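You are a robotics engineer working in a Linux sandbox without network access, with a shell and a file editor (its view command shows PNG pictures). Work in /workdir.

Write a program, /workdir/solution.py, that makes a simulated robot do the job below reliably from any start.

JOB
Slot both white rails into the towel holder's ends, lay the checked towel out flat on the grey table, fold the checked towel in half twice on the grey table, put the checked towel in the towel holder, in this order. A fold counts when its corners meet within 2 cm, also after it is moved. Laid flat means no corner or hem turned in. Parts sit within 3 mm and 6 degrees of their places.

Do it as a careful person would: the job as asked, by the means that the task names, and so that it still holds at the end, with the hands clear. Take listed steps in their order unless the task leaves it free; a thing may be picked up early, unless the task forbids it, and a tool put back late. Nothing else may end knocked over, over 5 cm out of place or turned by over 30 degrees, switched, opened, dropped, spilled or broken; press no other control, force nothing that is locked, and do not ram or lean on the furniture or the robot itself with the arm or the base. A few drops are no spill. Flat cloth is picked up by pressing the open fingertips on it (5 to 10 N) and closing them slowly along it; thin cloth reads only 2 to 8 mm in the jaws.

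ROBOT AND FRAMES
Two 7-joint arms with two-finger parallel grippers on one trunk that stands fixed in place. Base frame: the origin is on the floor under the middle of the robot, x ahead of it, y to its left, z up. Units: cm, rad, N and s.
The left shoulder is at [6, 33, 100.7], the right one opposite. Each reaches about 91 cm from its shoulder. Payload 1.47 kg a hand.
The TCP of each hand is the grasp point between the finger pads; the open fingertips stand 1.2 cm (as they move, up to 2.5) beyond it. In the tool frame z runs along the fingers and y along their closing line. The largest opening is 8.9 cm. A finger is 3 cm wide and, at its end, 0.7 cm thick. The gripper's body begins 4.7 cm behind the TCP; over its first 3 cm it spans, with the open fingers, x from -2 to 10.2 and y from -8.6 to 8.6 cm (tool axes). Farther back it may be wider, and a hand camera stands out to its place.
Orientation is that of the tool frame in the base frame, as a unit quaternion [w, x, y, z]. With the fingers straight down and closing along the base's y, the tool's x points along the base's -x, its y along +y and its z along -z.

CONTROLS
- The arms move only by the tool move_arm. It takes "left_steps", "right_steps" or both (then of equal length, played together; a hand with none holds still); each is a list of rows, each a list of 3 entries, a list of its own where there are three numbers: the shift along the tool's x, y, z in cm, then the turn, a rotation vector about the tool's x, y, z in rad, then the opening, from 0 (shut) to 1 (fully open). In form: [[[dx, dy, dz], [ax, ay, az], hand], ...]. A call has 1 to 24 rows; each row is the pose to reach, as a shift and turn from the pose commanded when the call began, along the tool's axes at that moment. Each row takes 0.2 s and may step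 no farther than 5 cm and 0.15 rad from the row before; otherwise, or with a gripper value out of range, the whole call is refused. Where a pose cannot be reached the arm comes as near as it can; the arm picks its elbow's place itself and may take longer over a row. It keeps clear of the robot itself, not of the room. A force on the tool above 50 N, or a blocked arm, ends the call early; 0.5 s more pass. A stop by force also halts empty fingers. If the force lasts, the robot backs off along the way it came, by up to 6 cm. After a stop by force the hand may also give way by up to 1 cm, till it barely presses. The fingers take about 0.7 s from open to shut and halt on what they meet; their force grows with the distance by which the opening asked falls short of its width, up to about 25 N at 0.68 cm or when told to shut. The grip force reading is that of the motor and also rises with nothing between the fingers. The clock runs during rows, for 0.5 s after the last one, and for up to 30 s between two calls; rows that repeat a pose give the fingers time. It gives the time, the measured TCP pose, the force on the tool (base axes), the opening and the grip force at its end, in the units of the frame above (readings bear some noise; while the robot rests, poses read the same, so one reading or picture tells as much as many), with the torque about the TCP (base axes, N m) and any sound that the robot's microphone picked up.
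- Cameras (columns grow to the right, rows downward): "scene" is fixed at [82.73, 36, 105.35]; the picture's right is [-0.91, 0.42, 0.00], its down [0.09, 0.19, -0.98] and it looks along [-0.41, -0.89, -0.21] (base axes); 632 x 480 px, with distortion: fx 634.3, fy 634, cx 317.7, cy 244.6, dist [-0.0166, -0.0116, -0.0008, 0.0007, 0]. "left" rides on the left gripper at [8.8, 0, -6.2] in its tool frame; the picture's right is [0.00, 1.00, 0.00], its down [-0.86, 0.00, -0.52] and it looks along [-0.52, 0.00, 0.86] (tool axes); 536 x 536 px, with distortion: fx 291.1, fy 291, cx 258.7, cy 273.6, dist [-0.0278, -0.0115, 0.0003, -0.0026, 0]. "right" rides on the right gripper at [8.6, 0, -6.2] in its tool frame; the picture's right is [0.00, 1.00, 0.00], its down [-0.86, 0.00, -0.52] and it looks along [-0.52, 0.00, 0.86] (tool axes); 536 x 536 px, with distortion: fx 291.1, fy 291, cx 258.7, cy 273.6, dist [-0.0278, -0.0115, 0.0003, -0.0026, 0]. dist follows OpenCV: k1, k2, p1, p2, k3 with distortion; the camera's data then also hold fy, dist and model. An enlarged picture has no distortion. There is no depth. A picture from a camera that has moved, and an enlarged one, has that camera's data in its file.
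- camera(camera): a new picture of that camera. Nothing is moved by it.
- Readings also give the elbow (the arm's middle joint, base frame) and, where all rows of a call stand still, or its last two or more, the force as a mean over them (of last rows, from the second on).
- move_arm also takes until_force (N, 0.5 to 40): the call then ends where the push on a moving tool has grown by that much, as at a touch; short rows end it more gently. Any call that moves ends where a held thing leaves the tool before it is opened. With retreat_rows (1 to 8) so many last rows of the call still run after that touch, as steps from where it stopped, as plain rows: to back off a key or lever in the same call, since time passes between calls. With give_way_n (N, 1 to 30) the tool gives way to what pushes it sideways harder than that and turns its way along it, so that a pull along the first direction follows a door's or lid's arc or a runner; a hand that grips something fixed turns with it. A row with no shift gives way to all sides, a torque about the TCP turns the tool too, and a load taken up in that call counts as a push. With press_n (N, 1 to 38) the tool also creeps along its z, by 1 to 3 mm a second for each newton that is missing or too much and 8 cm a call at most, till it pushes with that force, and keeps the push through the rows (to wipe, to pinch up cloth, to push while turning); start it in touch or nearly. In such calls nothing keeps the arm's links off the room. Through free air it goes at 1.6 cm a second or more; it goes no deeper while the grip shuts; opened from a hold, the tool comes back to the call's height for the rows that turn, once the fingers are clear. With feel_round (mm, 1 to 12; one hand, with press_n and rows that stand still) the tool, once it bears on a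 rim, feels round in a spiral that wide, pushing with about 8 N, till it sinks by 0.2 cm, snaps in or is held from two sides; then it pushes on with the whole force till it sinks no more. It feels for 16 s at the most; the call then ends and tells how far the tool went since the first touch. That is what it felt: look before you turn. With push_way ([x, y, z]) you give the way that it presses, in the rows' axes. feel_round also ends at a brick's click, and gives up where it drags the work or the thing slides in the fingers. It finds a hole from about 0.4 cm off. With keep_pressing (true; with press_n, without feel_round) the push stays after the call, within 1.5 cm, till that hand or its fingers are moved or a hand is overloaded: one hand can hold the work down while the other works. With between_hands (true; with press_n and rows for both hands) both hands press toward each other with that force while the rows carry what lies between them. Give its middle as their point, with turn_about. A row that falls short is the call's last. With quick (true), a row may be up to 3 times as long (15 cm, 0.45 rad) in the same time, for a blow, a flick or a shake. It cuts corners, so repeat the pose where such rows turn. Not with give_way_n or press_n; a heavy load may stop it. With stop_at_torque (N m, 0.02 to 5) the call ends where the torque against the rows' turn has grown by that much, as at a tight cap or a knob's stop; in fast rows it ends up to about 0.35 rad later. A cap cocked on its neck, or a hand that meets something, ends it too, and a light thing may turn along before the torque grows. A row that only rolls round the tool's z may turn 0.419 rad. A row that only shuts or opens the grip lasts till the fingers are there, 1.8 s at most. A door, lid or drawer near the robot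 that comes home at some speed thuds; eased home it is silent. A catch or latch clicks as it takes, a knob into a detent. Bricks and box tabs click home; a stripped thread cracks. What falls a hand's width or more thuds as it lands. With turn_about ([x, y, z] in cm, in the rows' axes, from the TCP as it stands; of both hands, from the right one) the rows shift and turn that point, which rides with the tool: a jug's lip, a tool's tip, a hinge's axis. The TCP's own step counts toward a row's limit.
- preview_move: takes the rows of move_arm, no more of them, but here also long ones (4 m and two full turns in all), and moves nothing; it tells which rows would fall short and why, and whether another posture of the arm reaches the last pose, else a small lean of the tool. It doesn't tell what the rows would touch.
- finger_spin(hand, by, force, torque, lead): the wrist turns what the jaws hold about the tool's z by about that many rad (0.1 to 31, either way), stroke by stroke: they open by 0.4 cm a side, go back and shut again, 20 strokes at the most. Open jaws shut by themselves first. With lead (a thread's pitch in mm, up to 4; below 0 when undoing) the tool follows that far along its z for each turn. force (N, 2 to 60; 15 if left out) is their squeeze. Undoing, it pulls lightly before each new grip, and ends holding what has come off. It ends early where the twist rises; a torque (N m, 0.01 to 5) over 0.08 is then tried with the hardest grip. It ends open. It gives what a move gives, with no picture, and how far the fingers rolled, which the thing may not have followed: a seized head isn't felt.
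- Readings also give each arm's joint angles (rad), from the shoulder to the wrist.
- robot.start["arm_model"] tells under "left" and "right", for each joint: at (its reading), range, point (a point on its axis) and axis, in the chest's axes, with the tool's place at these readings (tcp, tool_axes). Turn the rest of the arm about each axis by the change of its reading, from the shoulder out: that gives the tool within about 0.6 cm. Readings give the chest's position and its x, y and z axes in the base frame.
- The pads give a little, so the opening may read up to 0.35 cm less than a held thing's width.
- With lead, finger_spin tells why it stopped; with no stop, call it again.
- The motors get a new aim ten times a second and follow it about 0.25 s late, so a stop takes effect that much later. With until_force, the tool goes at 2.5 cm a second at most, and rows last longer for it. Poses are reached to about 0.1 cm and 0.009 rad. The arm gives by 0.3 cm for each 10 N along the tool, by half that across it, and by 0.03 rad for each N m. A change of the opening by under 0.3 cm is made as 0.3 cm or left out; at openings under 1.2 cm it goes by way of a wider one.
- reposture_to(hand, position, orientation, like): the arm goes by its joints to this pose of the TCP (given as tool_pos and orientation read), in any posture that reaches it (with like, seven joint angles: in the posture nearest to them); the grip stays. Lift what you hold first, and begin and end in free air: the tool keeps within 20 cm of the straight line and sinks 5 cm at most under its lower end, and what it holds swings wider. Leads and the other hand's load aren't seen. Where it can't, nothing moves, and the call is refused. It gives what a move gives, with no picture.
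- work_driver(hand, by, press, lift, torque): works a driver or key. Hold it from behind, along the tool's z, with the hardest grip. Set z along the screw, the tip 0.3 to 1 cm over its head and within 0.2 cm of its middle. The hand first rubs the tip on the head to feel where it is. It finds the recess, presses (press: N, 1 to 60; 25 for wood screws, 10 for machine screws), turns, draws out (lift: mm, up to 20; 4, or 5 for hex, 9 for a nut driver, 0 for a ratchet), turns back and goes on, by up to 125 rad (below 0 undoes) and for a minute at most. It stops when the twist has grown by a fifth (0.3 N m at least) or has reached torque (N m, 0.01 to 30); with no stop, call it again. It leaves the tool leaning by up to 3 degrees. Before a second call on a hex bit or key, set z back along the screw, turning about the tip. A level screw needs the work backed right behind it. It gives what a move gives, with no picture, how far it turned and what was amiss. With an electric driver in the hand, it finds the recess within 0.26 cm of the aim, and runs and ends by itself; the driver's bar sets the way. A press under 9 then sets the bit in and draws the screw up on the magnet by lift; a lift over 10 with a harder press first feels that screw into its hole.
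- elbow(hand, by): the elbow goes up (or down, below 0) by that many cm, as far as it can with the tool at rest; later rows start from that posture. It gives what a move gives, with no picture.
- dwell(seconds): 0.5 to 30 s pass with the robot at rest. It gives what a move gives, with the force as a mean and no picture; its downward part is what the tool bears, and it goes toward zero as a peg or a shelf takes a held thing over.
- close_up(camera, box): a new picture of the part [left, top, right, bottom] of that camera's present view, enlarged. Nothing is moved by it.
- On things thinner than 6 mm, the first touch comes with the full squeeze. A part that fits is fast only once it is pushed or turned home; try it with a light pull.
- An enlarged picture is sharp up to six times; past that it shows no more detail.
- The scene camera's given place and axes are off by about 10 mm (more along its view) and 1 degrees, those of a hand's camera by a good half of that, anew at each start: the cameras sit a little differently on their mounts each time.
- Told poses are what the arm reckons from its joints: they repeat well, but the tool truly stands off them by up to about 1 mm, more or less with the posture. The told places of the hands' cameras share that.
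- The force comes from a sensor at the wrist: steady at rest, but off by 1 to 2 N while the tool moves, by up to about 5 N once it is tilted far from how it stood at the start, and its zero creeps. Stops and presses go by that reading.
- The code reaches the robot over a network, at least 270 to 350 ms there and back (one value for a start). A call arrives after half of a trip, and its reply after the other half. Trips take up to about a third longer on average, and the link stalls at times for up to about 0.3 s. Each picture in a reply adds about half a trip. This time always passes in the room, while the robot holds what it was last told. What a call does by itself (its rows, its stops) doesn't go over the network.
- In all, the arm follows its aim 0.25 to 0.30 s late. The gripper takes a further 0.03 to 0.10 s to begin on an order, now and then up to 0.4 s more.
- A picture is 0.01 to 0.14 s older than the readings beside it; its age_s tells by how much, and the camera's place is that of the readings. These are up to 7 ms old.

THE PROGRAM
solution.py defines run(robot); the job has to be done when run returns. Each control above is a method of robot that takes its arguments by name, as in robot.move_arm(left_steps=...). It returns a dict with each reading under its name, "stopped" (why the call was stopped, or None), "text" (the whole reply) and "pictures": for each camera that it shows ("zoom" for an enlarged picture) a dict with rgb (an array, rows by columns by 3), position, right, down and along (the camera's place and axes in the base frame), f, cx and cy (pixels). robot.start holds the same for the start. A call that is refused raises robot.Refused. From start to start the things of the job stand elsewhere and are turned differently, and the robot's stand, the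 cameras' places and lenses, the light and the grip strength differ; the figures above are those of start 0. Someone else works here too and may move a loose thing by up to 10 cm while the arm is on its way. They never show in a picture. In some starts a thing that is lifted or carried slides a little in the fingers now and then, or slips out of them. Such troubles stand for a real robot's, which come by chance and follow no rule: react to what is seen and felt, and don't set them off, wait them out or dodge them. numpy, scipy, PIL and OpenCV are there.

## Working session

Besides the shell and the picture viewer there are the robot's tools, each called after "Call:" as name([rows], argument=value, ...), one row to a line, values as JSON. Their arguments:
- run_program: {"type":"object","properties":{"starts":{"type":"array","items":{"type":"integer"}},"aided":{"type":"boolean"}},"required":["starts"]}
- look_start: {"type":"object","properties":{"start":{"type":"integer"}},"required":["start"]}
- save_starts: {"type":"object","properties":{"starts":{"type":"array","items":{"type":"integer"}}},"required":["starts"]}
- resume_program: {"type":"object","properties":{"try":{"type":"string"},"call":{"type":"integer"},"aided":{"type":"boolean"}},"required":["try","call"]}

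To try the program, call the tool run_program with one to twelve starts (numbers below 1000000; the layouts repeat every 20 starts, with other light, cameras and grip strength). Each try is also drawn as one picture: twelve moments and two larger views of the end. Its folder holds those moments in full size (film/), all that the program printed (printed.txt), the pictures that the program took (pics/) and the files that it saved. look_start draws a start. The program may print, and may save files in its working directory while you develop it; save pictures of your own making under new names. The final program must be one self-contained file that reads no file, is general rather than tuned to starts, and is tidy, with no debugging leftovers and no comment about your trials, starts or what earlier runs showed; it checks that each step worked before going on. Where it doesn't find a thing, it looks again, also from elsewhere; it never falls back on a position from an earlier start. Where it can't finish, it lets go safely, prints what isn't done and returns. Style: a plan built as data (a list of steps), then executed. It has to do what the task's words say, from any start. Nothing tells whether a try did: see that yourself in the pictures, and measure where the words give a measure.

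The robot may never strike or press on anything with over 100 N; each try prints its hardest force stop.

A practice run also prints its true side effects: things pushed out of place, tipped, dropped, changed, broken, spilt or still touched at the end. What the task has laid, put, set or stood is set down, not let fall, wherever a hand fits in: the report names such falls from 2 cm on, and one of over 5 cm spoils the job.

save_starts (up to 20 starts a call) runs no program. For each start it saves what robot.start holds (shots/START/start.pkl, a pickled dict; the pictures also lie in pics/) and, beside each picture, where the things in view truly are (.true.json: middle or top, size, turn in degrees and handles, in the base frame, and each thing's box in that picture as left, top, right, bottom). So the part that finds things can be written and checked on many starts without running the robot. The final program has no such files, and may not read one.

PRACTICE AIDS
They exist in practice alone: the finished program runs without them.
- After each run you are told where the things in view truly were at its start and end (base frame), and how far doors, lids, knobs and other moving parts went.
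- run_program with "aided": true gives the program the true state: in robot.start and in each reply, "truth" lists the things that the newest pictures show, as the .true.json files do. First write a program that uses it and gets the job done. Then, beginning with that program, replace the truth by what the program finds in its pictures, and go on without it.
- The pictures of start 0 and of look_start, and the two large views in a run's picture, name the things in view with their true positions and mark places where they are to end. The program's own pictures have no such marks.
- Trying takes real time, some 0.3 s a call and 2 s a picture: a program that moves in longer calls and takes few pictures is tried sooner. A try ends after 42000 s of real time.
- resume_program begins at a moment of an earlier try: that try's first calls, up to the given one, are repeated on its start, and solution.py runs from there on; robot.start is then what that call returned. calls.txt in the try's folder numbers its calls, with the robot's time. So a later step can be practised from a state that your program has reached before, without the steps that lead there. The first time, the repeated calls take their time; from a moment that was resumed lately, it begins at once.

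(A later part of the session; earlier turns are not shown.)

```bash
cd /workdir && cat src/70_folds.py src/90_plan.py
```

```text
# ---------------------------------------------------------------- folding and stowing the towel

CREASE_GAP, CREASE_INSET = 4.8, 1.8
RIDGE_LIFT = 4.0
TWO_LAYERS, FOUR_LAYERS = 0.4, 0.44
SCOOP_DEPTH, SCOOP_OUTSIDE, PACKET_THICKNESS = 4.4, 1.5, 0.3
BRUSH, LOW_LEAN, STOW_LEAN = 11.0, 0.75, 0.35
TRY = {"aside": 0.0, "gap": 4.8, "stow_lean": 1.15, "fling": 0}


@dataclass
class Fold:
    """How a fold is made: the hands pinch the crease at both ends, lift it and lay it down toward the robot.

    turn is the hands' yaw against the way ahead, and landing tells what the place needs where the towel is laid.
    lean is how far the hands lie back as the towel first touches: the less it bends there, the less its layers shift.
    """
    turn: float
    lean: float
    landing: Needs


FIRST_FOLD = Fold(PI / 2, 0.6, Needs(
    (0.5, 1.1),
    (("anything", 3.5, (12, 15, 17, 17)), ("low things", 2, (18, 0, 18, 17)), ("tall things", 2, (22, 20, 25, 17))),
    ((SHOULDER["left"], (10, 0), 40, 67), (SHOULDER["right"], (-10, 0), 34, 67), (SHOULDER["right"], (-19, 15), 28, 99),
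     (np.zeros(2), (-19, 15), 28, 99), (SHOULDER["left"], (23, 15), 40, 78), (SHOULDER["right"], (23, -15), 40, 78))))
SECOND_FOLD = Fold(3 * PI / 2, 1.4, Needs(
    (-0.35, 0.1),
    (("anything", 5, (9, 15, 14, 12)), ("low things", 2, (20, 0, 13, 13)), ("tall things", 2, (22, 9, 13, 21))),
    ((SHOULDER["left"], (20, 10), 40, 77), (SHOULDER["right"], (20, -10), 40, 77), (SHOULDER["left"], (-8, 10), 50, 99),
     (SHOULDER["right"], (-8, -10), 45, 99), (np.zeros(2), (-8, 0), 46, 99))))


class Folder(TowelHands):
    """Folds the flat towel twice and carries it to the holder."""

    def __init__(self, arms, spreader, work):
        super().__init__(arms)
        self.spreader, self.work = spreader, work
        self.landing = self.crease = self.half = self.flap = self.way = None

    def find_crease(self, fold):
        """Finds the line that halves the towel's long sides; gives where the hands are to pinch it, along those sides."""
        corners = self.spreader.cloth.quadrangle()[0]
        ends, sides = (corners[[0, 2]] + corners[[1, 3]]) / 2, corners[[0, 3]] - corners[[1, 2]]
        self.crease = Spot(ends.mean(0), nearest_turn(angle_of(ends[1] - ends[0]) - PI / 2, 0))
        self.half = np.linalg.norm(ends[1] - ends[0]) / 2 - CREASE_INSET
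        self.flap = np.linalg.norm(sides, axis=1).mean() / 2
        self.turns = dict.fromkeys(HANDS, fold.turn + nearest_turn(angle_of(sides.sum(0)) - self.crease.angle, 0))
        log("crease", self.crease.centre, math.degrees(self.crease.angle), "skew", 1000 * (self.turns["left"] - fold.turn))
        self.arms.go(self.pair(self.crease, self.half + 4, 21, gap=CREASE_GAP))
        return {hand: (self.crease.at(0, SIDE[hand] * self.half), self.crease.angle + self.turns[hand]) for hand in HANDS}

    def pinch_single(self):
        self.pinch(self.find_crease(FIRST_FOLD), CREASE_GAP)
        truth('scene')

    def pinch_double(self):
        """Raises a ridge in both layers from the edge where they are joined, and then pinches it at the hems."""
        places = self.find_crease(SECOND_FOLD)
        self.pinch({"right": places["right"]}, CREASE_GAP)
        span = 2 * self.half - 3
        lifted = self.crease.at(0, span - math.sqrt(span**2 - RIDGE_LIFT**2) - self.half)
        self.move({"right": fingertips_at("right", at_height(lifted, TABLE_Z + 0.3 + RIDGE_LIFT), places["right"][1], 0.0)}, step=1.4)
        for wider in (0.0, 0.9, 2.0):
            with contextlib.suppress(Missed):
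                self.pinch({"left": places["left"]}, TRY["gap"] + wider, TWO_LAYERS)
                truth('scene')
                return
            truth('scene')
        raise Trouble("the jaws do not catch the lower layer")

    def fold_path(self, landing, lean):
        """The legs that carry the hanging towel to a landing, those that brush it down there, and those of a jerk.

        The jerk takes up the slack that friction would leave in the outer layers.
        """
        crease, drop, low = self.crease, self.flap - 1.2, min(lean, LOW_LEAN)
        end = landing.moved(-drop / 2)
        start = end.moved(drop + BRUSH + 3)
        carry = [self.pair(Spot(crease.centre + share * (start.centre - crease.centre), crease.angle + share * (start.angle - crease.angle)),
                           self.half, drop + 4, share**2 * lean) for share in np.linspace(0, 1, 5)]
        brush = ((drop + BRUSH + 2, drop + 1.2, lean), (drop + 2, drop - 3.5, lean), (9, 3.5, (lean + low) / 2), (7.5, 1.5, low), (13, 3, low))
        jerk = ((3.5, 2, low), (1.5, 1.2, low), (0.5, 1, low), (0, 0.8, low))
        if TRY["fling"]:
            brush, jerk = brush[:1], ((drop + 2, drop - 5, lean), (9.5, 4, (lean + low) / 2), (7.5, 1.5, low), (7.5, 1.5, low), (10, 2.3, low), (13, 3, low), (13, 3, low)) + jerk
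        return carry, *([self.pair(end.moved(ahead), self.half, height, leant) for ahead, height, leant in part] for part in (brush, jerk))

    def fold(self, fold):
        """Lifts the pinched crease and lays the towel down at the best place that the arms can follow it to."""
        landings = list(self.spreader.table.spots(*fold.landing))
        ways = [(landings[k], fold.lean * (1 - 0.15 * less)) for k, less in
                sorted(itertools.product(range(len(landings)), range(4)), key=lambda way: way[0] + 5 * way[1])]
        self.landing, lean = next((way for way in ways if self.arms.can_go(*sum(self.fold_path(*way), []))), (landings[0], 0.3))
        log("landing", self.landing.centre, math.degrees(self.landing.angle), lean)
        carry, brush, jerk = self.fold_path(self.landing, lean)
        self.move(carry[0], step=2.5)
        truth('scene')
        self.move(*carry[1:], step=2, rest=3)
        truth('scene')
        self.move(*brush, step=2)
        truth('scene')
        self.arms.step_through(jerk, quick=True)
        truth('scene')
        self.leave(HANDS)
        self.spreader.where = self.landing.centre

    def leave(self, hands, gap=1.5):
        """Lets go of a folded edge, and takes the hands straight up from it."""
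        arms = self.arms
        self.withdraw(hands, gap)
        with contextlib.suppress(OutOfReach):
            arms.go({hand: fingertips_at(hand, at_height(arms.fingertips(hand), HOVER_Z + 8), arms.here(hand).yaw, gap) for hand in hands})

    def check(self, length, width, z):
        cloth = self.spreader.observe(36, z)
        corners, stray = cloth.quadrangle()
        sides = np.linalg.norm(corners - np.roll(corners, -1, 0), axis=1)
        box = cloth.chart.box_round(cloth.mask)
        log("folded", sides, stray, box[2:], corners.ravel())
        truth()
        if stray > 3 or box[2] > length + 4 or box[3] > width + 3:
            raise Trouble("the towel's corners do not meet")

    def closed_edge(self):
        """The middle of the folded towel's edge where all layers are joined, facing inward, and its length from there."""
        corners = self.spreader.cloth.quadrangle()[0]
        ends = sorted((corners[[1, 3]] + corners[[2, 0]]) / 2, key=lambda end: self.landing.locate(end)[1])
        return Spot(ends[0], angle_of(ends[1] - ends[0])).moved(0, TRY["aside"]), np.linalg.norm(ends[1] - ends[0])

    def stow_path(self, turn, angle, lean):
        """The legs that lift the folded towel and carry it past the holder, and those that draw it in over a rail.

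        It is to point this way there. The hand lies back by lean, so that all layers drape over the fingers alike.
        """
        edge, length = self.closed_edge()
        drop, low = length - SCOOP_DEPTH, min(lean, STOW_LEAN)
        middle = Spot(self.work.holder.centre[:2], angle).moved(0, TRY["aside"])
        rim, end = middle.moved(SLOT_OFFSET), middle.moved(SCOOP_DEPTH - length / 2 - 0.7)
        first, last = edge.moved(length - 4), rim.moved(5)

        def at(spot, z, leant):
            return {"right": fingertips_at("right", at_height(spot.centre, z), spot.angle + turn, 0.0, leant * heading(spot.angle))}

        swing = nearest_turn(last.angle + turn, easy_yaw("right", last.centre), 2 * PI) - nearest_turn(first.angle + turn, easy_yaw("right", first.centre), 2 * PI)
        carry = [at(Spot(first.centre + share * (last.centre - first.centre), first.angle + share * swing), RIM_Z + drop + 4, lean)
                 for share in np.linspace(0, 1, 7)]
        return ([at(edge.moved(SCOOP_DEPTH + 0.5), TABLE_Z + 4, 0.6 * lean), at(edge.moved(SCOOP_DEPTH + 3), TABLE_Z + 9, lean)] + carry,
                [at(last, RIM_Z + drop - 3, lean), at(rim.moved(-0.33 * drop), RIM_Z + 0.73 * drop, lean),
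                 at(rim.moved(-0.65 * drop), RIM_Z + 0.45 * drop, (2 * lean + low) / 3), at(end.moved(4), FLOOR_Z + 3.5, low + 0.15),
                 at(end.moved(2), FLOOR_Z + 1.6, low), at(end, FLOOR_Z + 1.0, low)])

    def choose_stow(self):
        """The hand's yaw against the towel's length, the way the towel is to point in the holder, and the hand's lean."""
        edge, ways = self.closed_edge()[0], []
        for turn, half_turns, lean in itertools.product((PI / 2, -PI / 2), (0, 1), (TRY["stow_lean"],)):
            way = turn, self.work.holder.angle + half_turns * PI, lean
            aims = [leg["right"] for part in self.stow_path(*way) for leg in part]
            twist = max(abs(nearest_turn(aim.yaw - easy_yaw("right", aim.pos), 0, 2 * PI)) for aim in aims)
            spans = [np.linalg.norm((aim.pos - WRIST_BACK * orientation(aim.yaw, aim.lean)[:, 2] - SHOULDER["right"])[:2]) for aim in aims]
            tight = 1 - self.spreader.table.room(Spot(edge.centre, edge.angle + turn).border(10.5, 4, 9, 9), "tall things").min()
            ways.append((twist**2 + 20 * max(twist - 2.3, 0) + excess(np.array(spans), 28, 62).max()**2 / 30 + 3 * max(tight, 0), way))
        log("stow ways", [(cost, *way) for cost, way in ways])
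        return min(ways)[1]

    def scoop(self, turn):
        """Gathers all layers at the closed edge into the right hand: one finger pins them, the other comes from outside."""
        arms, wide, edge = self.arms, SCOOP_DEPTH + SCOOP_OUTSIDE, self.closed_edge()[0]

        def pose(gap, z):
            """The hand tilts so that the outer finger is on the table while the inner one is on the cloth."""
            thickness = np.interp(gap, [2, wide - 1.5], [PACKET_THICKNESS + 0.15, PACKET_THICKNESS])
            return fingertips_at("right", at_height(edge.at(SCOOP_DEPTH - gap / 2), z), edge.angle + turn, gap,
                                 math.asin(thickness / (gap + FINGER_THICKNESS)) * heading(edge.angle))

        arms.go({"right": pose(wide, HOVER_Z)}, rest=1)
        arms.go({"right": pose(wide, TABLE_Z + 0.4)}, step=1.2)
        aims = [pose(gap, TABLE_Z) for gap in [wide] * 4 + [*np.linspace(wide, 1.3, 13)[1:]]]
        arms.step_through([{"right": aim} for aim in aims], press_n=PRESS)
        log("scooping", arms.fingertips("right"), arms.width("right"), arms.force("right"), arms.here("right").lean)
        self.work_jaws(["right"], [0.0], press_n=PRESS)
        log("scoop", arms.fingertips("right"), arms.width("right"))
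        truth('scene')
        if arms.width("right") < FOUR_LAYERS:
            self.leave(["right"], 2.5)
            raise Missed("the jaws did not catch all layers of the folded towel")
        arms.holding.add("right")

    def take_packet(self):
        self.way = self.choose_stow()
        self.scoop(self.way[0])

    def stow(self):
        carry, drape = self.stow_path(*self.way)
        self.move(*carry, step=2.5, rest=3)
        truth('scene')
        self.move(*drape, step=2)
        truth('scene')
        log("stow force", self.arms.force("right"))
        self.leave(["right"], 2.5)
        self.spreader.where = self.work.holder.centre[:2]


# ---------------------------------------------------------------- the plan

@dataclass
class Step:
    """act raises Trouble unless it has worked. The hands are then freed, and it or an earlier step is done again."""
    name: str
    act: Callable
    free_hands: Callable
    back_to: str = None
    tries: int = 4


def park(arms):
    """Opens both hands, lifts them and takes them away from the work."""
    arms.holding.clear()
    for hand in HANDS:
        arms.go({hand: arms.shifted(hand, 0, FULL_GAP)},
                {hand: arms.shifted(hand, np.array([0, 0, max(0.0, PARKED[hand].pos[2] - arms.pos(hand)[2])]))})
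    with contextlib.suppress(OutOfReach):
        arms.go(PARKED)
    for hand in HANDS:
        x, y, z, w = Rotation.from_matrix(orientation(PARKED[hand].yaw)).as_quat()
        with contextlib.suppress(Trouble):
            arms.call("reposture_to", hand=hand, position=PARKED[hand].pos.tolist(), orientation=[w, x, y, z],
                      like=list(arms.robot.start[hand + "_joint angles"]))


def make_plan(arms):
    eye = Eye(arms)
    work, spreader = HolderWork(arms, eye), Spreader(arms, eye)
    folder = Folder(arms, spreader, work)
    clear, put_down = partial(park, arms), spreader.put_down
    log(keep(arms, eye, work, spreader, folder))
    rails, hang, flat = "find the rails", "take the towel by a corner", "lay the towel flat"
    check_half, check_quarter = "see that the first fold meets", "see that the second fold meets"
    half, quarter = (TOWEL_WIDTH, TOWEL_LENGTH / 2), (TOWEL_LENGTH / 2, TOWEL_WIDTH / 2)
    return [
        Step("take the hands aside", partial(arms.go, PARKED), clear),
        Step("calibrate the camera", work.calibrate, clear),
        Step(rails, work.inspect, clear),
        Step("slot the first rail", partial(work.fill, 1), clear, rails, 8),
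        Step("slot the second rail", partial(work.fill, 2), clear, rails, 8),
        Step("find room on the table", lambda: spreader.survey(work.holder), clear),
        Step(hang, spreader.take_corner, put_down, hang, 8),
        Step("take the opposite corner", spreader.take_diagonal, put_down, hang, 6),
        Step("take it by a hem", spreader.take_hem, put_down, hang, 6),
        Step("lay it down by that hem", spreader.lay_back, put_down, hang, 6),
        Step(flat, spreader.lay_flat, put_down, hang, 6),
        Step("pinch its middle", folder.pinch_single, clear, flat),
        Step("fold it in half", partial(folder.fold, FIRST_FOLD), put_down, hang),
        Step(check_half, partial(folder.check, *half, TABLE_Z + 0.4), clear, hang),
        Step("pinch its new middle", folder.pinch_double, put_down, hang),
        Step("fold it in half again", partial(folder.fold, SECOND_FOLD), put_down, hang),
        Step("look at the holder again", work.confirm, clear, rails),
        Step(check_quarter, partial(folder.check, *quarter, TABLE_Z + 0.8), clear, hang),
        Step("take up the folded towel", folder.take_packet, clear, check_quarter),
        Step("lay it in the holder", folder.stow, put_down, hang),
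        Step("see that it lies folded in the holder", partial(folder.check, *quarter, FLOOR_Z + 0.8), clear, hang),
        Step("take the hands clear", clear, clear),
    ]


def execute(plan):
    """Works through the plan; gives the steps that are left undone."""
    names, failures, index = [step.name for step in plan], collections.Counter(), 0
    while index < len(plan):
        step = plan[index]
        try:
            log(begin(step))
            step.act()
            index += 1
        except Trouble as trouble:
            print(f"Could not {step.name}: {trouble}.")
            log("TROUBLE", repr(trouble))
            with contextlib.suppress(Trouble):
                step.free_hands()
            failures[step.name] += 1
            if failures[step.name] == step.tries:
                break
            index = names.index(step.back_to or step.name)
    return plan[index:]


def run(robot):
    arms = Arms(robot)
    undone = execute(make_plan(arms))
    if undone:
        with contextlib.suppress(Trouble):
            park(arms)
        print("Not done: " + "; ".join(step.name for step in undone) + ".")
    else:
        print("The rails are slotted, and the folded towel is in the holder.")
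```

```bash
cd /workdir && cat src/00_head.py src/10_arms.py src/20_view.py
```

```text
"""Slot two rails into a towel holder, spread a towel, fold it twice and lay it in the holder.

Lengths are in cm, angles in rad, forces in N; places are in the robot's base frame.
"""
import collections
import contextlib
import itertools
import math
from dataclasses import dataclass, replace
from functools import partial
from typing import Callable

import cv2
import numpy as np
from scipy import ndimage, optimize
from scipy.spatial.transform import Rotation

PI = math.pi
HANDS = ("left", "right")
TABLE_Z = 74.0


class Trouble(Exception):
    """A step did not go as planned."""


class Slipped(Trouble):
    """A hand has lost what it held."""


class Missed(Trouble):
    """The jaws have shut without what they were to take."""


class OutOfReach(Trouble):
    """An arm has stopped short of its pose."""


def unit(v):
    v = np.asarray(v, float)
    return v / np.linalg.norm(v)


def heading(angle):
    return np.array([math.cos(angle), math.sin(angle)])


def angle_of(v):
    return math.atan2(v[1], v[0])


def left_of(v):
    return np.array([-v[1], v[0]])


def at_height(xy, z):
    xy = np.asarray(xy, float)[..., :2]
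    return np.concatenate([xy, np.full(xy.shape[:-1] + (1,), float(z))], axis=-1)


def nearest_turn(angle, near, period=PI):
    """The angle, give or take whole periods, that lies closest to near."""
    return angle + period * round((near - angle) / period)


def excess(value, least, most):
    """How far a value lies outside a range."""
    return abs(value - np.clip(value, least, most))


def rectangle(centre, angle, length, width):
    along = heading(angle)
    signs = np.array([[1, 1], [-1, 1], [-1, -1], [1, -1]]) / 2
    return np.asarray(centre)[:2] + signs[:, :1] * length * along + signs[:, 1:] * width * left_of(along)


# ---------------------------------------------------------------- arms

SHOULDER = {"left": np.array([6.0, 33.0, 100.7]), "right": np.array([6.0, -33.0, 100.7])}
WRIST_BACK, WRIST_ASIDE, WRIST_RANGE = 24.68, 7.6, 63.8
FULL_GAP, FINGER_WIDTH, FINGER_THICKNESS = 8.89, 3.0, 0.7
ROWS_PER_CALL = 24
ROW_TURN = 0.135


def orientation(yaw, lean=(0.0, 0.0)):
    """Tool axes with the fingers down, turned by yaw and then leant toward the given (x, y).

    At yaw 0 the jaws close along y and the camera is on the robot's side.
    """
    tip = Rotation.from_rotvec([lean[1], -lean[0], 0.0])
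    return (tip * Rotation.from_euler("z", yaw)).as_matrix() @ np.diag([-1.0, 1.0, -1.0])


def outward(hand, pos):
    return unit(np.asarray(pos)[:2] - SHOULDER[hand][:2])


def easy_yaw(hand, pos):
    """The yaw in the middle of the wrist's range."""
    return angle_of(outward(hand, pos)) + PI


def closing_yaw(hand, pos, line):
    """The easier of the two yaws that close the jaws along this line."""
    return nearest_turn(angle_of(line) - PI / 2, easy_yaw(hand, pos))


def stretch(hand, pos, axes):
    """How far the wrist is from the shoulder in this pose."""
    span = np.asarray(pos) - WRIST_BACK * axes[:, 2] - SHOULDER[hand]
    along = span @ axes[:, 2]
    return math.hypot(along, math.sqrt(max(span @ span - along**2, 0.0)) - WRIST_ASIDE)


def lean_to_reach(hand, pos, lean=(0.0, 0.0), way=None, limit=WRIST_RANGE):
    """The given lean, with as little added along way (default: outward) as brings pos into reach."""
    out = outward(hand, pos)
    way = out if way is None else unit(way) * math.copysign(1.0, np.dot(way, out))
    lean = np.asarray(lean, float)
    amounts = np.arange(0.0, 1.8, 0.01)
    spans = []
    for amount in amounts:
        spans.append(stretch(hand, pos, orientation(0.0, lean + amount * way)))
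        if spans[-1] <= limit:
            break
    return lean + amounts[int(np.argmin(spans))] * way


def tip_length(gap):
    """How far the fingertips stand beyond the TCP at this opening."""
    return 2.5 - 0.0155 * gap**2


@dataclass
class Aim:
    """Where a hand is to go. A yaw or gap of None stays as it is."""
    pos: np.ndarray
    yaw: float = None
    gap: float = None
    lean: tuple = (0.0, 0.0)

    @classmethod
    def of(cls, pos, axes):
        fingers = axes[:, 2]
        sideways = np.linalg.norm(fingers[:2])
        lean = fingers[:2] * math.atan2(sideways, -fingers[2]) / max(sideways, 1e-9)
        turn = orientation(0.0, lean).T @ axes
        return cls(pos, -math.atan2(turn[1, 0], turn[0, 0]), None, lean)


def fingertips_at(hand, point, yaw, gap=None, lean=(0.0, 0.0)):
    """The pose that has the fingertips over this point, with their lowest edge at its height.

    Near the table the hand leans for reach across its closing line, so that both fingers stay level.
    """
    pos, length = np.asarray(point, float) + [0, 0, 2.5], tip_length(gap or 0.0)
    half_size = np.array([FINGER_WIDTH / 2, (gap or 0.0) / 2 + FINGER_THICKNESS])
    low = point[2] < TABLE_Z + 10 and abs(heading(yaw) @ outward(hand, pos)) > 0.5
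    for _ in range(3):
        full_lean = lean_to_reach(hand, pos, lean, heading(yaw) if low else None)
        axes = orientation(yaw, full_lean)
        pos = point - length * axes[:, 2] + [0, 0, half_size @ abs(axes[2, :2])]
    return Aim(pos, yaw, gap, full_lean)


PARKED = {"left": Aim(np.array([28.0, 38.0, 108.0]), PI, FULL_GAP),
          "right": Aim(np.array([21.0, -66.0, 108.0]), PI, FULL_GAP)}


class Arms:
    """Moves the hands along straight legs and keeps their latest readings."""

    def __init__(self, robot):
        self.robot = robot
        self.readings = dict(robot.start)
        self.gap = {hand: self.width(hand) for hand in HANDS}
        self.holding = set()

    def call(self, control, **arguments):
        try:
            reply = getattr(self.robot, control)(**arguments)
        except self.robot.Refused as refusal:
            raise Trouble(f"{control} was refused: {refusal}") from refusal
        if control != "preview_move":
            self.readings.update(reply)
        return reply

    def pos(self, hand):
        return np.array(self.readings[hand + "_tool_pos"], float)

    def axes(self, hand):
        w, x, y, z = self.readings[hand + "_orientation"]
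        return Rotation.from_quat([x, y, z, w]).as_matrix()

    def width(self, hand):
        return self.readings[hand + "_gripper_width"]

    def force(self, hand):
        return np.array(self.readings[hand + "_wrist_force"], float)

    def here(self, hand):
        """The present pose as an Aim."""
        aim = Aim.of(self.pos(hand), self.axes(hand))
        roll = self.readings[hand + "_joint angles"][6] * (1 if hand == "left" else -1)
        return replace(aim, yaw=nearest_turn(aim.yaw, easy_yaw(hand, aim.pos) + roll, 2 * PI), gap=self.gap[hand])

    def _frames(self, legs, step):
        """Poses, one for each row, that lead through the legs; a leg maps hands to Aims."""
        last = {hand: self.here(hand) for leg in legs for hand in leg}
        frames = []
        for leg in legs:
            goal = dict(last)
            for hand, aim in leg.items():
                pos = np.asarray(aim.pos, float)
                yaw = last[hand].yaw if aim.yaw is None else aim.yaw
                goal[hand] = Aim(pos, nearest_turn(yaw, easy_yaw(hand, pos), 2 * PI),
                                 last[hand].gap if aim.gap is None else aim.gap, lean_to_reach(hand, pos, aim.lean))
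            count = max(max(np.linalg.norm(goal[hand].pos - last[hand].pos) / step,
                            math.hypot(goal[hand].yaw - last[hand].yaw,
                                       np.linalg.norm(goal[hand].lean - last[hand].lean)) / ROW_TURN, 1)
                        for hand in goal)
            while True:
                part = [{hand: self._between(hand, last[hand], goal[hand], share) for hand in goal}
                        for share in np.linspace(0, 1, math.ceil(count) + 1)]
                turns = [Rotation.from_matrix(a[hand][1].T @ b[hand][1]).magnitude()
                         for a, b in zip(part, part[1:]) for hand in goal]
                if max(turns) <= ROW_TURN or count > 150:
                    break
                count *= 1.15
            frames += part[1:]
            last = goal
        return frames

    @staticmethod
    def _between(hand, start, end, share):
        pos = start.pos + share * (end.pos - start.pos)
        lean = lean_to_reach(hand, pos, start.lean + share * (end.lean - start.lean), limit=WRIST_RANGE + 0.7)
        return pos, orientation(start.yaw + share * (end.yaw - start.yaw), lean), end.gap

    def _rows(self, frames):
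        rows = {}
        for hand in frames[0]:
            pos, axes = self.pos(hand), self.axes(hand)
            rows[hand + "_steps"] = [
                [(axes.T @ (p - pos)).tolist(), Rotation.from_matrix(axes.T @ r).as_rotvec().tolist(),
                 float(np.clip(gap / FULL_GAP, 0, 1))] for p, r, gap in (frame[hand] for frame in frames)]
        return rows

    def play(self, frames, **options):
        """Runs the frames. True if they all ran, False if a touch that was asked for ended them."""
        while frames:
            part, frames = frames[:ROWS_PER_CALL], frames[ROWS_PER_CALL:]
            reply = self.call("move_arm", **self._rows(part), **options)
            self.gap.update({hand: frame[2] for hand, frame in part[-1].items()})
            stopped = reply["stopped"]
            if stopped and "left the tool" in stopped:
                if any(f"{hand} hand" in stopped for hand in self.holding):
                    raise Slipped(stopped)
                away = [sum(np.linalg.norm(f[hand][0] - self.pos(hand)) +
                            10 * np.linalg.norm(f[hand][1] - self.axes(hand)) for hand in f) for f in part]
                frames = part[int(np.argmin(away)):] + frames
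            elif stopped and "until_force" in options and "limit" not in stopped:
                return False
            elif stopped:
                raise Trouble(stopped)
            elif "out of reach" in reply["text"]:
                if any(np.linalg.norm(f[0] - self.pos(hand)) > 1.0 for hand, f in part[-1].items()):
                    raise OutOfReach(next(line for line in reply["text"].splitlines() if "out of reach" in line))
        return True

    def go(self, *legs, step=4.5, rest=0, **options):
        """Moves through the legs, at most step a row, then rests for so many rows."""
        frames = self._frames(legs, step)
        return self.play(frames + frames[-1:] * rest, **options)

    def step_through(self, legs, **options):
        """Moves through the legs with one row for each."""
        self.play([{hand: (aim.pos, orientation(aim.yaw, aim.lean), aim.gap) for hand, aim in leg.items()} for leg in legs], **options)

    def can_go(self, *legs):
        frames = self._frames(legs, 4.5)
        keep = np.unique(np.linspace(0, len(frames) - 1, ROWS_PER_CALL).round().astype(int))
        return "every row is in reach" in self.call("preview_move", **self._rows([frames[i] for i in keep]))

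    def shifted(self, hand, shift, gap=None):
        here = self.here(hand)
        return replace(here, pos=here.pos + shift, gap=gap)

    def fingertips(self, hand):
        return self.pos(hand) + tip_length(self.width(hand)) * self.axes(hand)[:, 2]


# ---------------------------------------------------------------- pictures

LENS = np.array([8.6, 0.0, -6.4])
CLEAR_TILT = 0.27
CLEAR_WAY = np.array([-math.sin(CLEAR_TILT), 0.0, math.cos(CLEAR_TILT)])


def tone(colours):
    red, green, blue = np.moveaxis(np.log(colours + 4.0), -1, 0)
    return np.stack([red - green, green - blue, green], axis=-1)


class View:
    """A picture of a hand camera. mount (a turn and a shift in the camera's axes) corrects its stated place."""

    def __init__(self, picture, mount, hand_open=True):
        self.hand_open = hand_open
        self.rgb = np.asarray(picture["rgb"])
        self.mount = mount
        self.stated_place = np.array(picture["position"], float)
        self.stated_axes = np.array([picture["right"], picture["down"], picture["along"]], float).T
        self.focal = np.array([picture["f"], picture.get("fy", picture["f"])], float)
        self.middle = np.array([picture["cx"], picture["cy"]], float)
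        self.dist = np.array(picture.get("dist", np.zeros(5)), float)
        tones = tone(self.rgb[:int(self.middle[1]):4, ::4].astype(np.float32)).reshape(-1, 3)
        pale = tones[(tones[:, 0] < 0.13) & (abs(tones[:, 1] - 0.1) < 0.17) & (tones[:, 2] > 4.4)]
        self.table_tone = np.median(pale if len(pale) else tones, axis=0)

    def pose(self, mount=None):
        mount = self.mount if mount is None else mount
        return (self.stated_place + self.stated_axes @ mount[3:],
                self.stated_axes @ Rotation.from_rotvec(mount[:3]).as_matrix())

    def project(self, points, mount=None):
        place, axes = self.pose(mount)
        local = (points - place) @ axes
        x, y = np.moveaxis(np.clip(local[..., :2] / np.maximum(local[..., 2:], 1e-3), -1.3, 1.3), -1, 0)
        k1, k2, p1, p2, k3 = self.dist
        r2 = x * x + y * y
        scale = 1 + r2 * (k1 + r2 * (k2 + r2 * k3))
        bent = np.stack([x * scale + 2 * p1 * x * y + p2 * (r2 + 2 * x * x),
                         y * scale + p1 * (r2 + 2 * y * y) + 2 * p2 * x * y], axis=-1)
        return bent * self.focal + self.middle

    def clear(self, pixels):
        """Which pixels lie inside the picture and beside the hand."""
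        height, width = self.rgb.shape[:2]
        x, y = np.moveaxis((pixels - self.middle) / self.focal, -1, 0)
        inside = (pixels > 2).all(-1) & (pixels[..., 0] < width - 3) & (pixels[..., 1] < height - 3)
        beside = abs(x) < 0.27 if self.hand_open else (abs(x) < 0.14) | (abs(x) > 0.42)
        return inside & ((y < 0.13) | (beside & (y < 0.62)))

    def colours(self, pixels):
        pixels = pixels.astype(np.float32)
        return cv2.remap(self.rgb.astype(np.float32), pixels[..., 0], pixels[..., 1], cv2.INTER_LINEAR,
                         borderMode=cv2.BORDER_REPLICATE)

    def tones(self, points):
        """Redness, yellowness and lightness against the table at a grid of points, and which are in view."""
        pixels = self.project(points)
        return tone(self.colours(pixels)) - self.table_tone, self.clear(pixels)


class Eye:
    """The right hand's camera."""

    def __init__(self, arms):
        self.arms = arms
        self.mount = np.zeros(6)

    def snap(self):
        picture = self.arms.call("camera", camera="right")["pictures"]["right"]
        return View(picture, self.mount, self.arms.width("right") > 8)

    @staticmethod
    def aim_at(target, distance, yaw):
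        """A pose that has the target amid the clear part of the picture, as steeply as the arm can."""
        for slant in np.arange(0.0, 1.0, 0.05):
            lean = -CLEAR_TILT * heading(yaw) + slant * outward("right", target)
            axes = orientation(yaw, lean)
            pos = np.asarray(target) - axes @ (distance * CLEAR_WAY + LENS)
            if stretch("right", pos, axes) <= WRIST_RANGE:
                break
        return Aim(pos, yaw, FULL_GAP, lean)

    def look(self, target, distance, yaw=PI / 2):
        """A picture of the target, from as near to the chosen pose as the arm comes."""
        with contextlib.suppress(OutOfReach):
            self.arms.go({"right": self.aim_at(at_height(target, TABLE_Z), distance, yaw)}, rest=1)
        return self.snap()


class Chart:
    """A square grid over the table, for pictures redrawn as if from straight above. Rows run along x."""

    def __init__(self, centre, half, cell):
        self.cell = cell
        self.origin = np.asarray(centre, float)[:2] - half
        self.size = int(2 * half / cell) + 1
        self.points = self.origin + cell * np.moveaxis(np.indices((self.size, self.size)), 0, -1)

    def draw(self, view, z=TABLE_Z):
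        return view.tones(at_height(self.points, z))

    def place(self, pixels):
        """Table coordinates of OpenCV points."""
        return self.origin + self.cell * np.asarray(pixels, float)[..., ::-1]

    def pixel(self, points):
        return ((np.asarray(points, float)[..., :2] - self.origin) / self.cell)[..., ::-1]

    def disc(self, radius):
        size = 2 * max(1, round(radius / self.cell)) + 1
        return cv2.getStructuringElement(cv2.MORPH_ELLIPSE, (size, size))

    def tidy(self, mask, close, clean):
        """The mask with gaps up to one radius closed and specks up to the other removed."""
        mask = cv2.morphologyEx(mask.astype(np.uint8), cv2.MORPH_CLOSE, self.disc(close))
        return cv2.morphologyEx(mask, cv2.MORPH_OPEN, self.disc(clean)) > 0

    def grown(self, mask, radius):
        return cv2.dilate(mask.astype(np.uint8), self.disc(radius)) > 0

    def patches(self, mask, least_area):
        """The connected parts of a mask, largest first."""
        labels, count = ndimage.label(mask)
        areas = np.bincount(labels.ravel(), minlength=count + 1)[1:] * self.cell**2
        return [labels == k + 1 for k in np.argsort(-areas) if areas[k] >= least_area]

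    def box_round(self, mask):
        """Centre, direction of the long side, length and width of the least rectangle round a mask."""
        corners = cv2.boxPoints(cv2.minAreaRect(self.points[mask].astype(np.float32))).astype(float)
        short, long = sorted([corners[1] - corners[0], corners[2] - corners[1]], key=np.linalg.norm)
        return corners.mean(0), angle_of(long), np.linalg.norm(long), np.linalg.norm(short)

    def fill(self, polygon):
        mask = np.zeros((self.size, self.size), np.uint8)
        cv2.fillPoly(mask, [np.int32(np.round(self.pixel(polygon) * 16))], 1, shift=4)
        return mask > 0
```

```bash
cd /workdir && cat src/50_cloth.py; cat dev/log.py
```

```text
# ---------------------------------------------------------------- seeing the towel and the free table

TOWEL_LENGTH, TOWEL_WIDTH = 47.2, 33.2
CLOTH_Z = TABLE_Z + 0.2
OUTLINE_STEP = 0.15
TRUE_CORNER = 1.5


def is_yellow(tones):
    return (tones[..., 1] > 0.38) & (tones[..., 1] > 1.9 * tones[..., 0])


def fit_line(points):
    """A point on the line through the points, its direction from the first to the last, and their scatter."""
    middle = points.mean(0)
    _, spread, ways = np.linalg.svd(points - middle, full_matrices=False)
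    return middle, ways[0] * math.copysign(1.0, ways[0] @ (points[-1] - points[0])), spread[1] / math.sqrt(len(points))


def crossing(one, other):
    """Where two lines, each a point and a direction, meet."""
    return one[0] + one[1] * ((other[0] - one[0]) @ left_of(other[1])) / (one[1] @ left_of(other[1]) + 1e-9)


@dataclass
class Corner:
    """A pointed place of the towel's outline; its edges lead anticlockwise and clockwise from the tip.

    The lower the flaw, the more it looks like a true corner that lies flat.
    """
    tip: np.ndarray
    edges: np.ndarray
    flaw: float

    @property
    def inward(self):
        return unit(self.edges.sum(0))


class Cloth:
    """The towel as one picture shows it, taken to lie at height z."""

    def __init__(self, view, near, z=CLOTH_Z):
        self.chart = chart = Chart(near, 42, 0.14)
        self.tones, seen = chart.draw(view, z)
        self.yellow = is_yellow(self.tones) & seen
        warmth = ndimage.gaussian_filter(self.tones[..., 0] + self.tones[..., 1], 0.7)
        striped = (warmth > 0.13) & (self.tones[..., 0] < 0.18) & chart.grown(self.yellow, 1.2) & seen
        mask = (striped | self.yellow) & (warmth > cv2.dilate(warmth, chart.disc(0.3)) / 2)
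        patches = chart.patches(chart.tidy(mask, 0.55, 0.15), 25)
        if not patches:
            raise Trouble("the towel is not in sight")
        self.mask = ndimage.binary_fill_holes(patches[0])
        self.area = self.mask.sum() * chart.cell**2
        self.centre = chart.points[self.mask].mean(0)
        self.unseen = chart.grown(~seen, 0.8)
        self.whole = not (self.mask & self.unseen).any()
        self.outline = self._trace()

    def _trace(self):
        """Evenly spaced points round the towel, anticlockwise."""
        contour = max(cv2.findContours(self.mask.astype(np.uint8), cv2.RETR_EXTERNAL, cv2.CHAIN_APPROX_NONE)[0], key=len)
        points = ndimage.gaussian_filter1d(self.chart.place(contour[:, 0]), 1.2, axis=0, mode="wrap")
        if cv2.contourArea(points.astype(np.float32), oriented=True) < 0:
            points = points[::-1]
        run = np.concatenate([[0], np.cumsum(np.linalg.norm(np.diff(points, axis=0), axis=1))])
        return np.stack([np.interp(np.arange(0, run[-1], OUTLINE_STEP), run, column) for column in points.T], axis=1)

    def at(self, layer, points):
        column, row = np.moveaxis(np.clip(self.chart.pixel(points).round().astype(int), 0, self.chart.size - 1), -1, 0)
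        return layer[row, column]

    def corners(self):
        """The pointed places of the outline, the most corner-like first."""
        span = round(2.5 / OUTLINE_STEP)
        before, after = self.outline - np.roll(self.outline, span, 0), np.roll(self.outline, -span, 0) - self.outline
        turns = np.arctan2(before[:, 0] * after[:, 1] - before[:, 1] * after[:, 0], (before * after).sum(1))
        peaks = np.flatnonzero((turns > 0.7) & (turns == ndimage.maximum_filter1d(turns, 2 * span, mode="wrap")))
        return sorted((self._corner(k) for k in peaks if not self.at(self.unseen, self.outline[k])),
                      key=lambda corner: corner.flaw)

    def _corner(self, index):
        """A true corner is square and sharp, and holds one plain, evenly lit check with a stripe on each side."""
        steps = np.arange(round(0.7 / OUTLINE_STEP), round(5.5 / OUTLINE_STEP))
        lines = [fit_line(self.outline.take(index + side * steps, axis=0, mode="wrap")) for side in (1, -1)]
        edges, tip = np.array([line[1] for line in lines]), self.outline[index]
        bluntness = np.linalg.norm(crossing(*lines) - tip)
        if bluntness < 1.2:
            tip = crossing(*lines)
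        grid = tip + np.moveaxis(np.meshgrid(*[np.arange(1.2, 6.7, 0.2)] * 2, indexing="ij"), 0, -1) @ edges
        yellow, light = self.at(self.yellow, grid), self.at(self.tones[..., 2], grid)
        flaws = [abs(edges[0] @ edges[1]) / 0.4, max(line[2] for line in lines) / 0.3, bluntness / 1.5,
                 (1 - yellow[:12, :12].mean()) / 0.2, light[:12, :12].std() / 0.15,
                 yellow[12:, :12].mean(1).min(), yellow[:12, 12:].mean(0).min()]
        return Corner(tip, edges, float(np.linalg.norm(flaws)))

    def tip_toward(self, way):
        """The most corner-like place at the end of the towel that reaches farthest this way."""
        tip = self.outline[np.argmax(self.outline @ way)]
        for corner in self.corners():
            if (tip - corner.tip) @ way < (6 if corner.flaw < TRUE_CORNER else 1.5):
                return corner
        around = self.chart.points[self.mask]
        inward = angle_of(around[np.linalg.norm(around - tip, axis=1) < 6].mean(0) - tip)
        return Corner(tip, np.array([heading(inward - PI / 4), heading(inward + PI / 4)]), 3.0)

    def side_line(self, start, way, length):
        """The line that fits the outline beside a stretch from start along way, and how far the outline covers that."""
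        offsets = self.outline - start
        along = offsets @ way
        near = np.flatnonzero((along > 1) & (along < length) & (abs(offsets @ left_of(way)) < 0.7 + 0.12 * along))
        if len(near) < 10:
            return (start, way, math.inf), 0.0
        return fit_line(self.outline[near[np.argsort(along[near])]]), len(near) * OUTLINE_STEP

    def hem_toward(self, way):
        """The middle of a hem that lies open this way, facing outward, or None. One of its corners may be turned in."""
        for corner, side in itertools.product(self.corners(), (1, -1)):
            along = corner.edges[0 if side > 0 else 1]
            if corner.flaw > TRUE_CORNER or side * left_of(along) @ way > -0.75:
                continue
            (point, along, scatter), covered = self.side_line(corner.tip, along, TOWEL_WIDTH - 6)
            outward = -side * left_of(along)
            start = point + along * ((corner.tip - point) @ along)
            band = self.outline[abs((self.outline - start) @ outward + 4) < 4] - start
            width = (band @ along).max()
            log("hem?", corner.tip, corner.flaw, scatter, covered, width)
            if scatter < 0.45 and covered > TOWEL_WIDTH - 12 and -2.6 < width - TOWEL_WIDTH < 1.5:
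                return Spot(start + along * TOWEL_WIDTH / 2, angle_of(outward))
        return None

    def gap_to(self, point):
        return np.linalg.norm(self.outline - point, axis=1).min()

    def quadrangle(self):
        """The corners of the four-sided figure that fits the outline, anticlockwise from the start of a long side.

        Also gives how far the outline strays from that figure.
        """
        corners = rectangle(*self.chart.box_round(self.mask))
        for _ in range(3):
            lines = []
            for start, end in zip(corners, np.roll(corners, -1, 0)):
                along = (self.outline - start) @ unit(end - start)
                aside = abs((self.outline - start) @ left_of(unit(end - start)))
                near = (along > 1.5) & (along < np.linalg.norm(end - start) - 1.5) & (aside < 4)
                if near.sum() < 10:
                    return corners, math.inf
                lines.append(fit_line(self.outline[near]))
            corners = np.array([crossing(lines[k - 1], lines[k]) for k in range(4)])
        border = np.concatenate([np.linspace(start, end, 40) for start, end in zip(corners, np.roll(corners, -1, 0))])
        gaps = np.linalg.norm(border[:, None] - self.outline, axis=2)
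        return corners, max(gaps.min(1).max(), gaps.min(0).max() - 0.3)


@dataclass
class Spot:
    """A place on the table with a direction that counts as ahead."""
    centre: np.ndarray
    angle: float

    def at(self, ahead, left=0.0):
        return self.centre + ahead * heading(self.angle) + left * left_of(heading(self.angle))

    def moved(self, ahead, left=0.0):
        return Spot(self.at(ahead, left), self.angle)

    def locate(self, point):
        """How far ahead and to the left a point lies."""
        offset = np.asarray(point)[:2] - self.centre
        return offset @ heading(self.angle), offset @ left_of(heading(self.angle))

    def border(self, behind, ahead, right, left):
        corners = [self.at(-behind, -right), self.at(ahead, -right), self.at(ahead, left), self.at(-behind, left)]
        return np.concatenate([np.linspace(corners[k - 1], corners[k], 24) for k in range(4)])


class Table:
    """Where the table top is free, as far as it has been seen."""

    def __init__(self, views, near, holder):
        self.chart = chart = Chart(near, 52, 0.5)
        seen_at_all, taken = np.zeros((2, chart.size, chart.size), bool)
        edges = []
        for view in views:
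            tones, seen = chart.draw(view)
            towel = chart.grown(chart.tidy(is_yellow(tones) & seen, 1.0, 0.5), 2.0)
            taken |= seen & ~towel & (np.linalg.norm(tones[..., :2], axis=-1) > 0.17)
            seen_at_all |= seen
            edges += self._edges(tones, seen & ~towel, near)
        if not edges:
            raise Trouble("the table's edge is not in sight")
        self.edge = max(edges)
        taken = chart.tidy(taken, 1.0, 1.0) | ~seen_at_all
        box = chart.fill(rectangle(holder.centre, holder.angle, *HOLDER_SIZE[:2]))
        brink = chart.points[..., 0] < self.edge
        tall = taken & seen_at_all & ~chart.grown(box, 6) & ~chart.grown(brink, 2)
        self._to = {"anything": self._distances(taken | box | brink), "low things": self._distances(tall | box),
                    "tall things": self._distances(tall)}

    def _edges(self, tones, seen, near):
        """The x of every long, sharp step between the robot and the given place; the last is the table's edge."""
        steps = np.linalg.norm(tones[3:] - tones[:-3], axis=-1)
        steps = ndimage.maximum_filter1d(steps, 3, axis=0)
        usable = seen[3:] & seen[:-3] & (abs(self.chart.points[3:, :, 1] - near[1]) < 22)
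        return [x for x, row, use in zip(self.chart.points[:, 0, 0], steps, usable)
                if x < near[0] - 10 and use.sum() > 50 and np.percentile(row[use], 35) > 0.12]

    def _distances(self, taken):
        return self.chart.cell * (ndimage.distance_transform_edt(~taken) - ndimage.distance_transform_edt(taken))

    def room(self, points, to="anything"):
        """How far the points are from things on the table; "anything" takes in the table's edge."""
        column, row = np.moveaxis(np.clip(self.chart.pixel(points).round().astype(int), 0, self.chart.size - 1), -1, 0)
        return self._to[to][row, column]

    def spots(self, turns, zones, spans):
        """Places for a piece of work, the best first, each well apart from the ones before.

        turns is the range of their direction, against the mean direction of the two arms. Each zone names what
        to keep clear of, by how much, and how far the work extends behind, ahead, to the right and to the left.
        Each span names a point of the robot, a point ahead and to the left of the spot, and a range of distances.
        """
        centres = self.chart.points[::2, ::2].reshape(-1, 2)
        centres = centres[self.room(centres) > 8]
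        natural = np.mean([np.arctan2(*(centres - SHOULDER[hand][:2]).T[::-1]) for hand in HANDS], axis=0)
        angles, costs = np.radians(np.arange(-60, 61, 4)), []
        for angle in angles:
            spot = Spot(np.zeros(2), angle)
            cost = 150 * excess(angle - natural, *turns)**2 + 3 * (angle - natural - np.mean(turns))**2
            for to, wanted, extent in zones:
                cost += 40 * np.maximum(1 - self.room(centres[:, None] + spot.border(*extent), to).min(1) / wanted, 0)**2
            for anchor, point, least, most in spans:
                cost += excess(np.linalg.norm(centres + spot.at(*point) - anchor[:2], axis=1), least, most)**2 / 6
            costs.append(cost)
        costs = np.array(costs)
        for _ in range(12):
            k, j = np.unravel_index(costs.argmin(), costs.shape)
            log("spot", centres[j], math.degrees(angles[k]), float(costs[k, j]), [float(self.room(Spot(centres[j], angles[k]).border(*extent), to).min()) for to, _, extent in zones], np.array([np.linalg.norm(Spot(centres[j], angles[k]).at(*point) - anchor[:2]) for anchor, point, _, _ in spans]).round())
            yield Spot(centres[j], angles[k])
            costs[np.hypot(30 * (angles[:, None] - angles[k]), np.linalg.norm(centres - centres[j], axis=1)) < 4] = np.inf




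import pickle
LOG = open('log.txt', 'w')
np.set_printoptions(precision=2, suppress=True, linewidth=250, legacy='1.25')
def _r(a): return round(a, 2) if isinstance(a, float) else [_r(b) for b in a] if isinstance(a, (list, tuple)) else a
def log(*a):
    if a and a[0] is not None: print(*map(_r, a), file=LOG, flush=True)
_N = [0]
_KINDS = (View, Body, Spot, Table, Chart, Corner)
def _plain(o):
    if isinstance(o, (list, tuple)): return [_plain(b) for b in o]
    if isinstance(o, _KINDS): return dict({k: _plain(v) for k, v in o.__dict__.items()}, _class=type(o).__name__)
    return o
def _unplain(o):
    if isinstance(o, list): return [_unplain(b) for b in o]
    if isinstance(o, dict) and '_class' in o:
        x = object.__new__(globals()[o['_class']]); x.__dict__.update({k: _unplain(v) for k, v in o.items() if k != '_class'}); return x
    return o
def dump(name, o):
    _N[0] += 1; pickle.dump(_plain(o), open(f'dump_{_N[0]:02d}_{name}.pkl', 'wb'))
_ARMS = []
_STATE = ['mount', 'holder', 'held', 'filled', 'table', 'lane', 'where', 'tail', 'strung_out', 'trail', 'landing', 'crease', 'half', 'flap', 'turns', 'way']
def keep(*things): _ARMS[:] = things
def begin(step):
    t = _ARMS[0].readings['t']
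    log('STEP', step.name, t)
    pickle.dump([{k: _plain(v) for k, v in x.__dict__.items() if k in _STATE} for x in _ARMS[1:]], open(f'state_{t:06.1f}.pkl', 'wb'))
def restore(state):
    for x, d in zip(_ARMS[1:], state): x.__dict__.update({k: _unplain(v) for k, v in d.items()})
def truth(cam='right'):
    r = _ARMS[0].call('camera', camera=cam) if cam == 'scene' else _ARMS[0].readings
    t = [t for t in r.get('truth', []) if t['name'] == 'checked towel']
    if t:
        C = np.array(t[0]['own_corners'])
        log('   TRUTH', (C - [*C.mean(0)[:2], 74]).round(1).tolist(), C.mean(0)[:2], t[0]['lies_open'], t[0]['top_z'], 'pairs', np.array([np.linalg.norm(C[i] - C[j]) for i, j in ((0, 3), (1, 2), (0, 1), (3, 2), (0, 2), (1, 3))]).round(1))
        return C
_SCENE = []
def peek(point, w=60, tag=''):
    arms = _ARMS[0]
    if not _SCENE: _SCENE.append(View(arms.call('camera', camera='scene')['pictures']['scene'], np.zeros(6)))
    u, v = _SCENE[0].project(np.asarray(point, float)[None])[0]
    u, v = np.clip(u, w, 631 - w), np.clip(v, w * .75, 479 - w * .75)
    r = arms.call('close_up', camera='scene', box=[int(u - w), int(v - w * .75), int(u + w), int(v + w * .75)])
    log('peek', tag, r.get('t', arms.readings['t']))
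```

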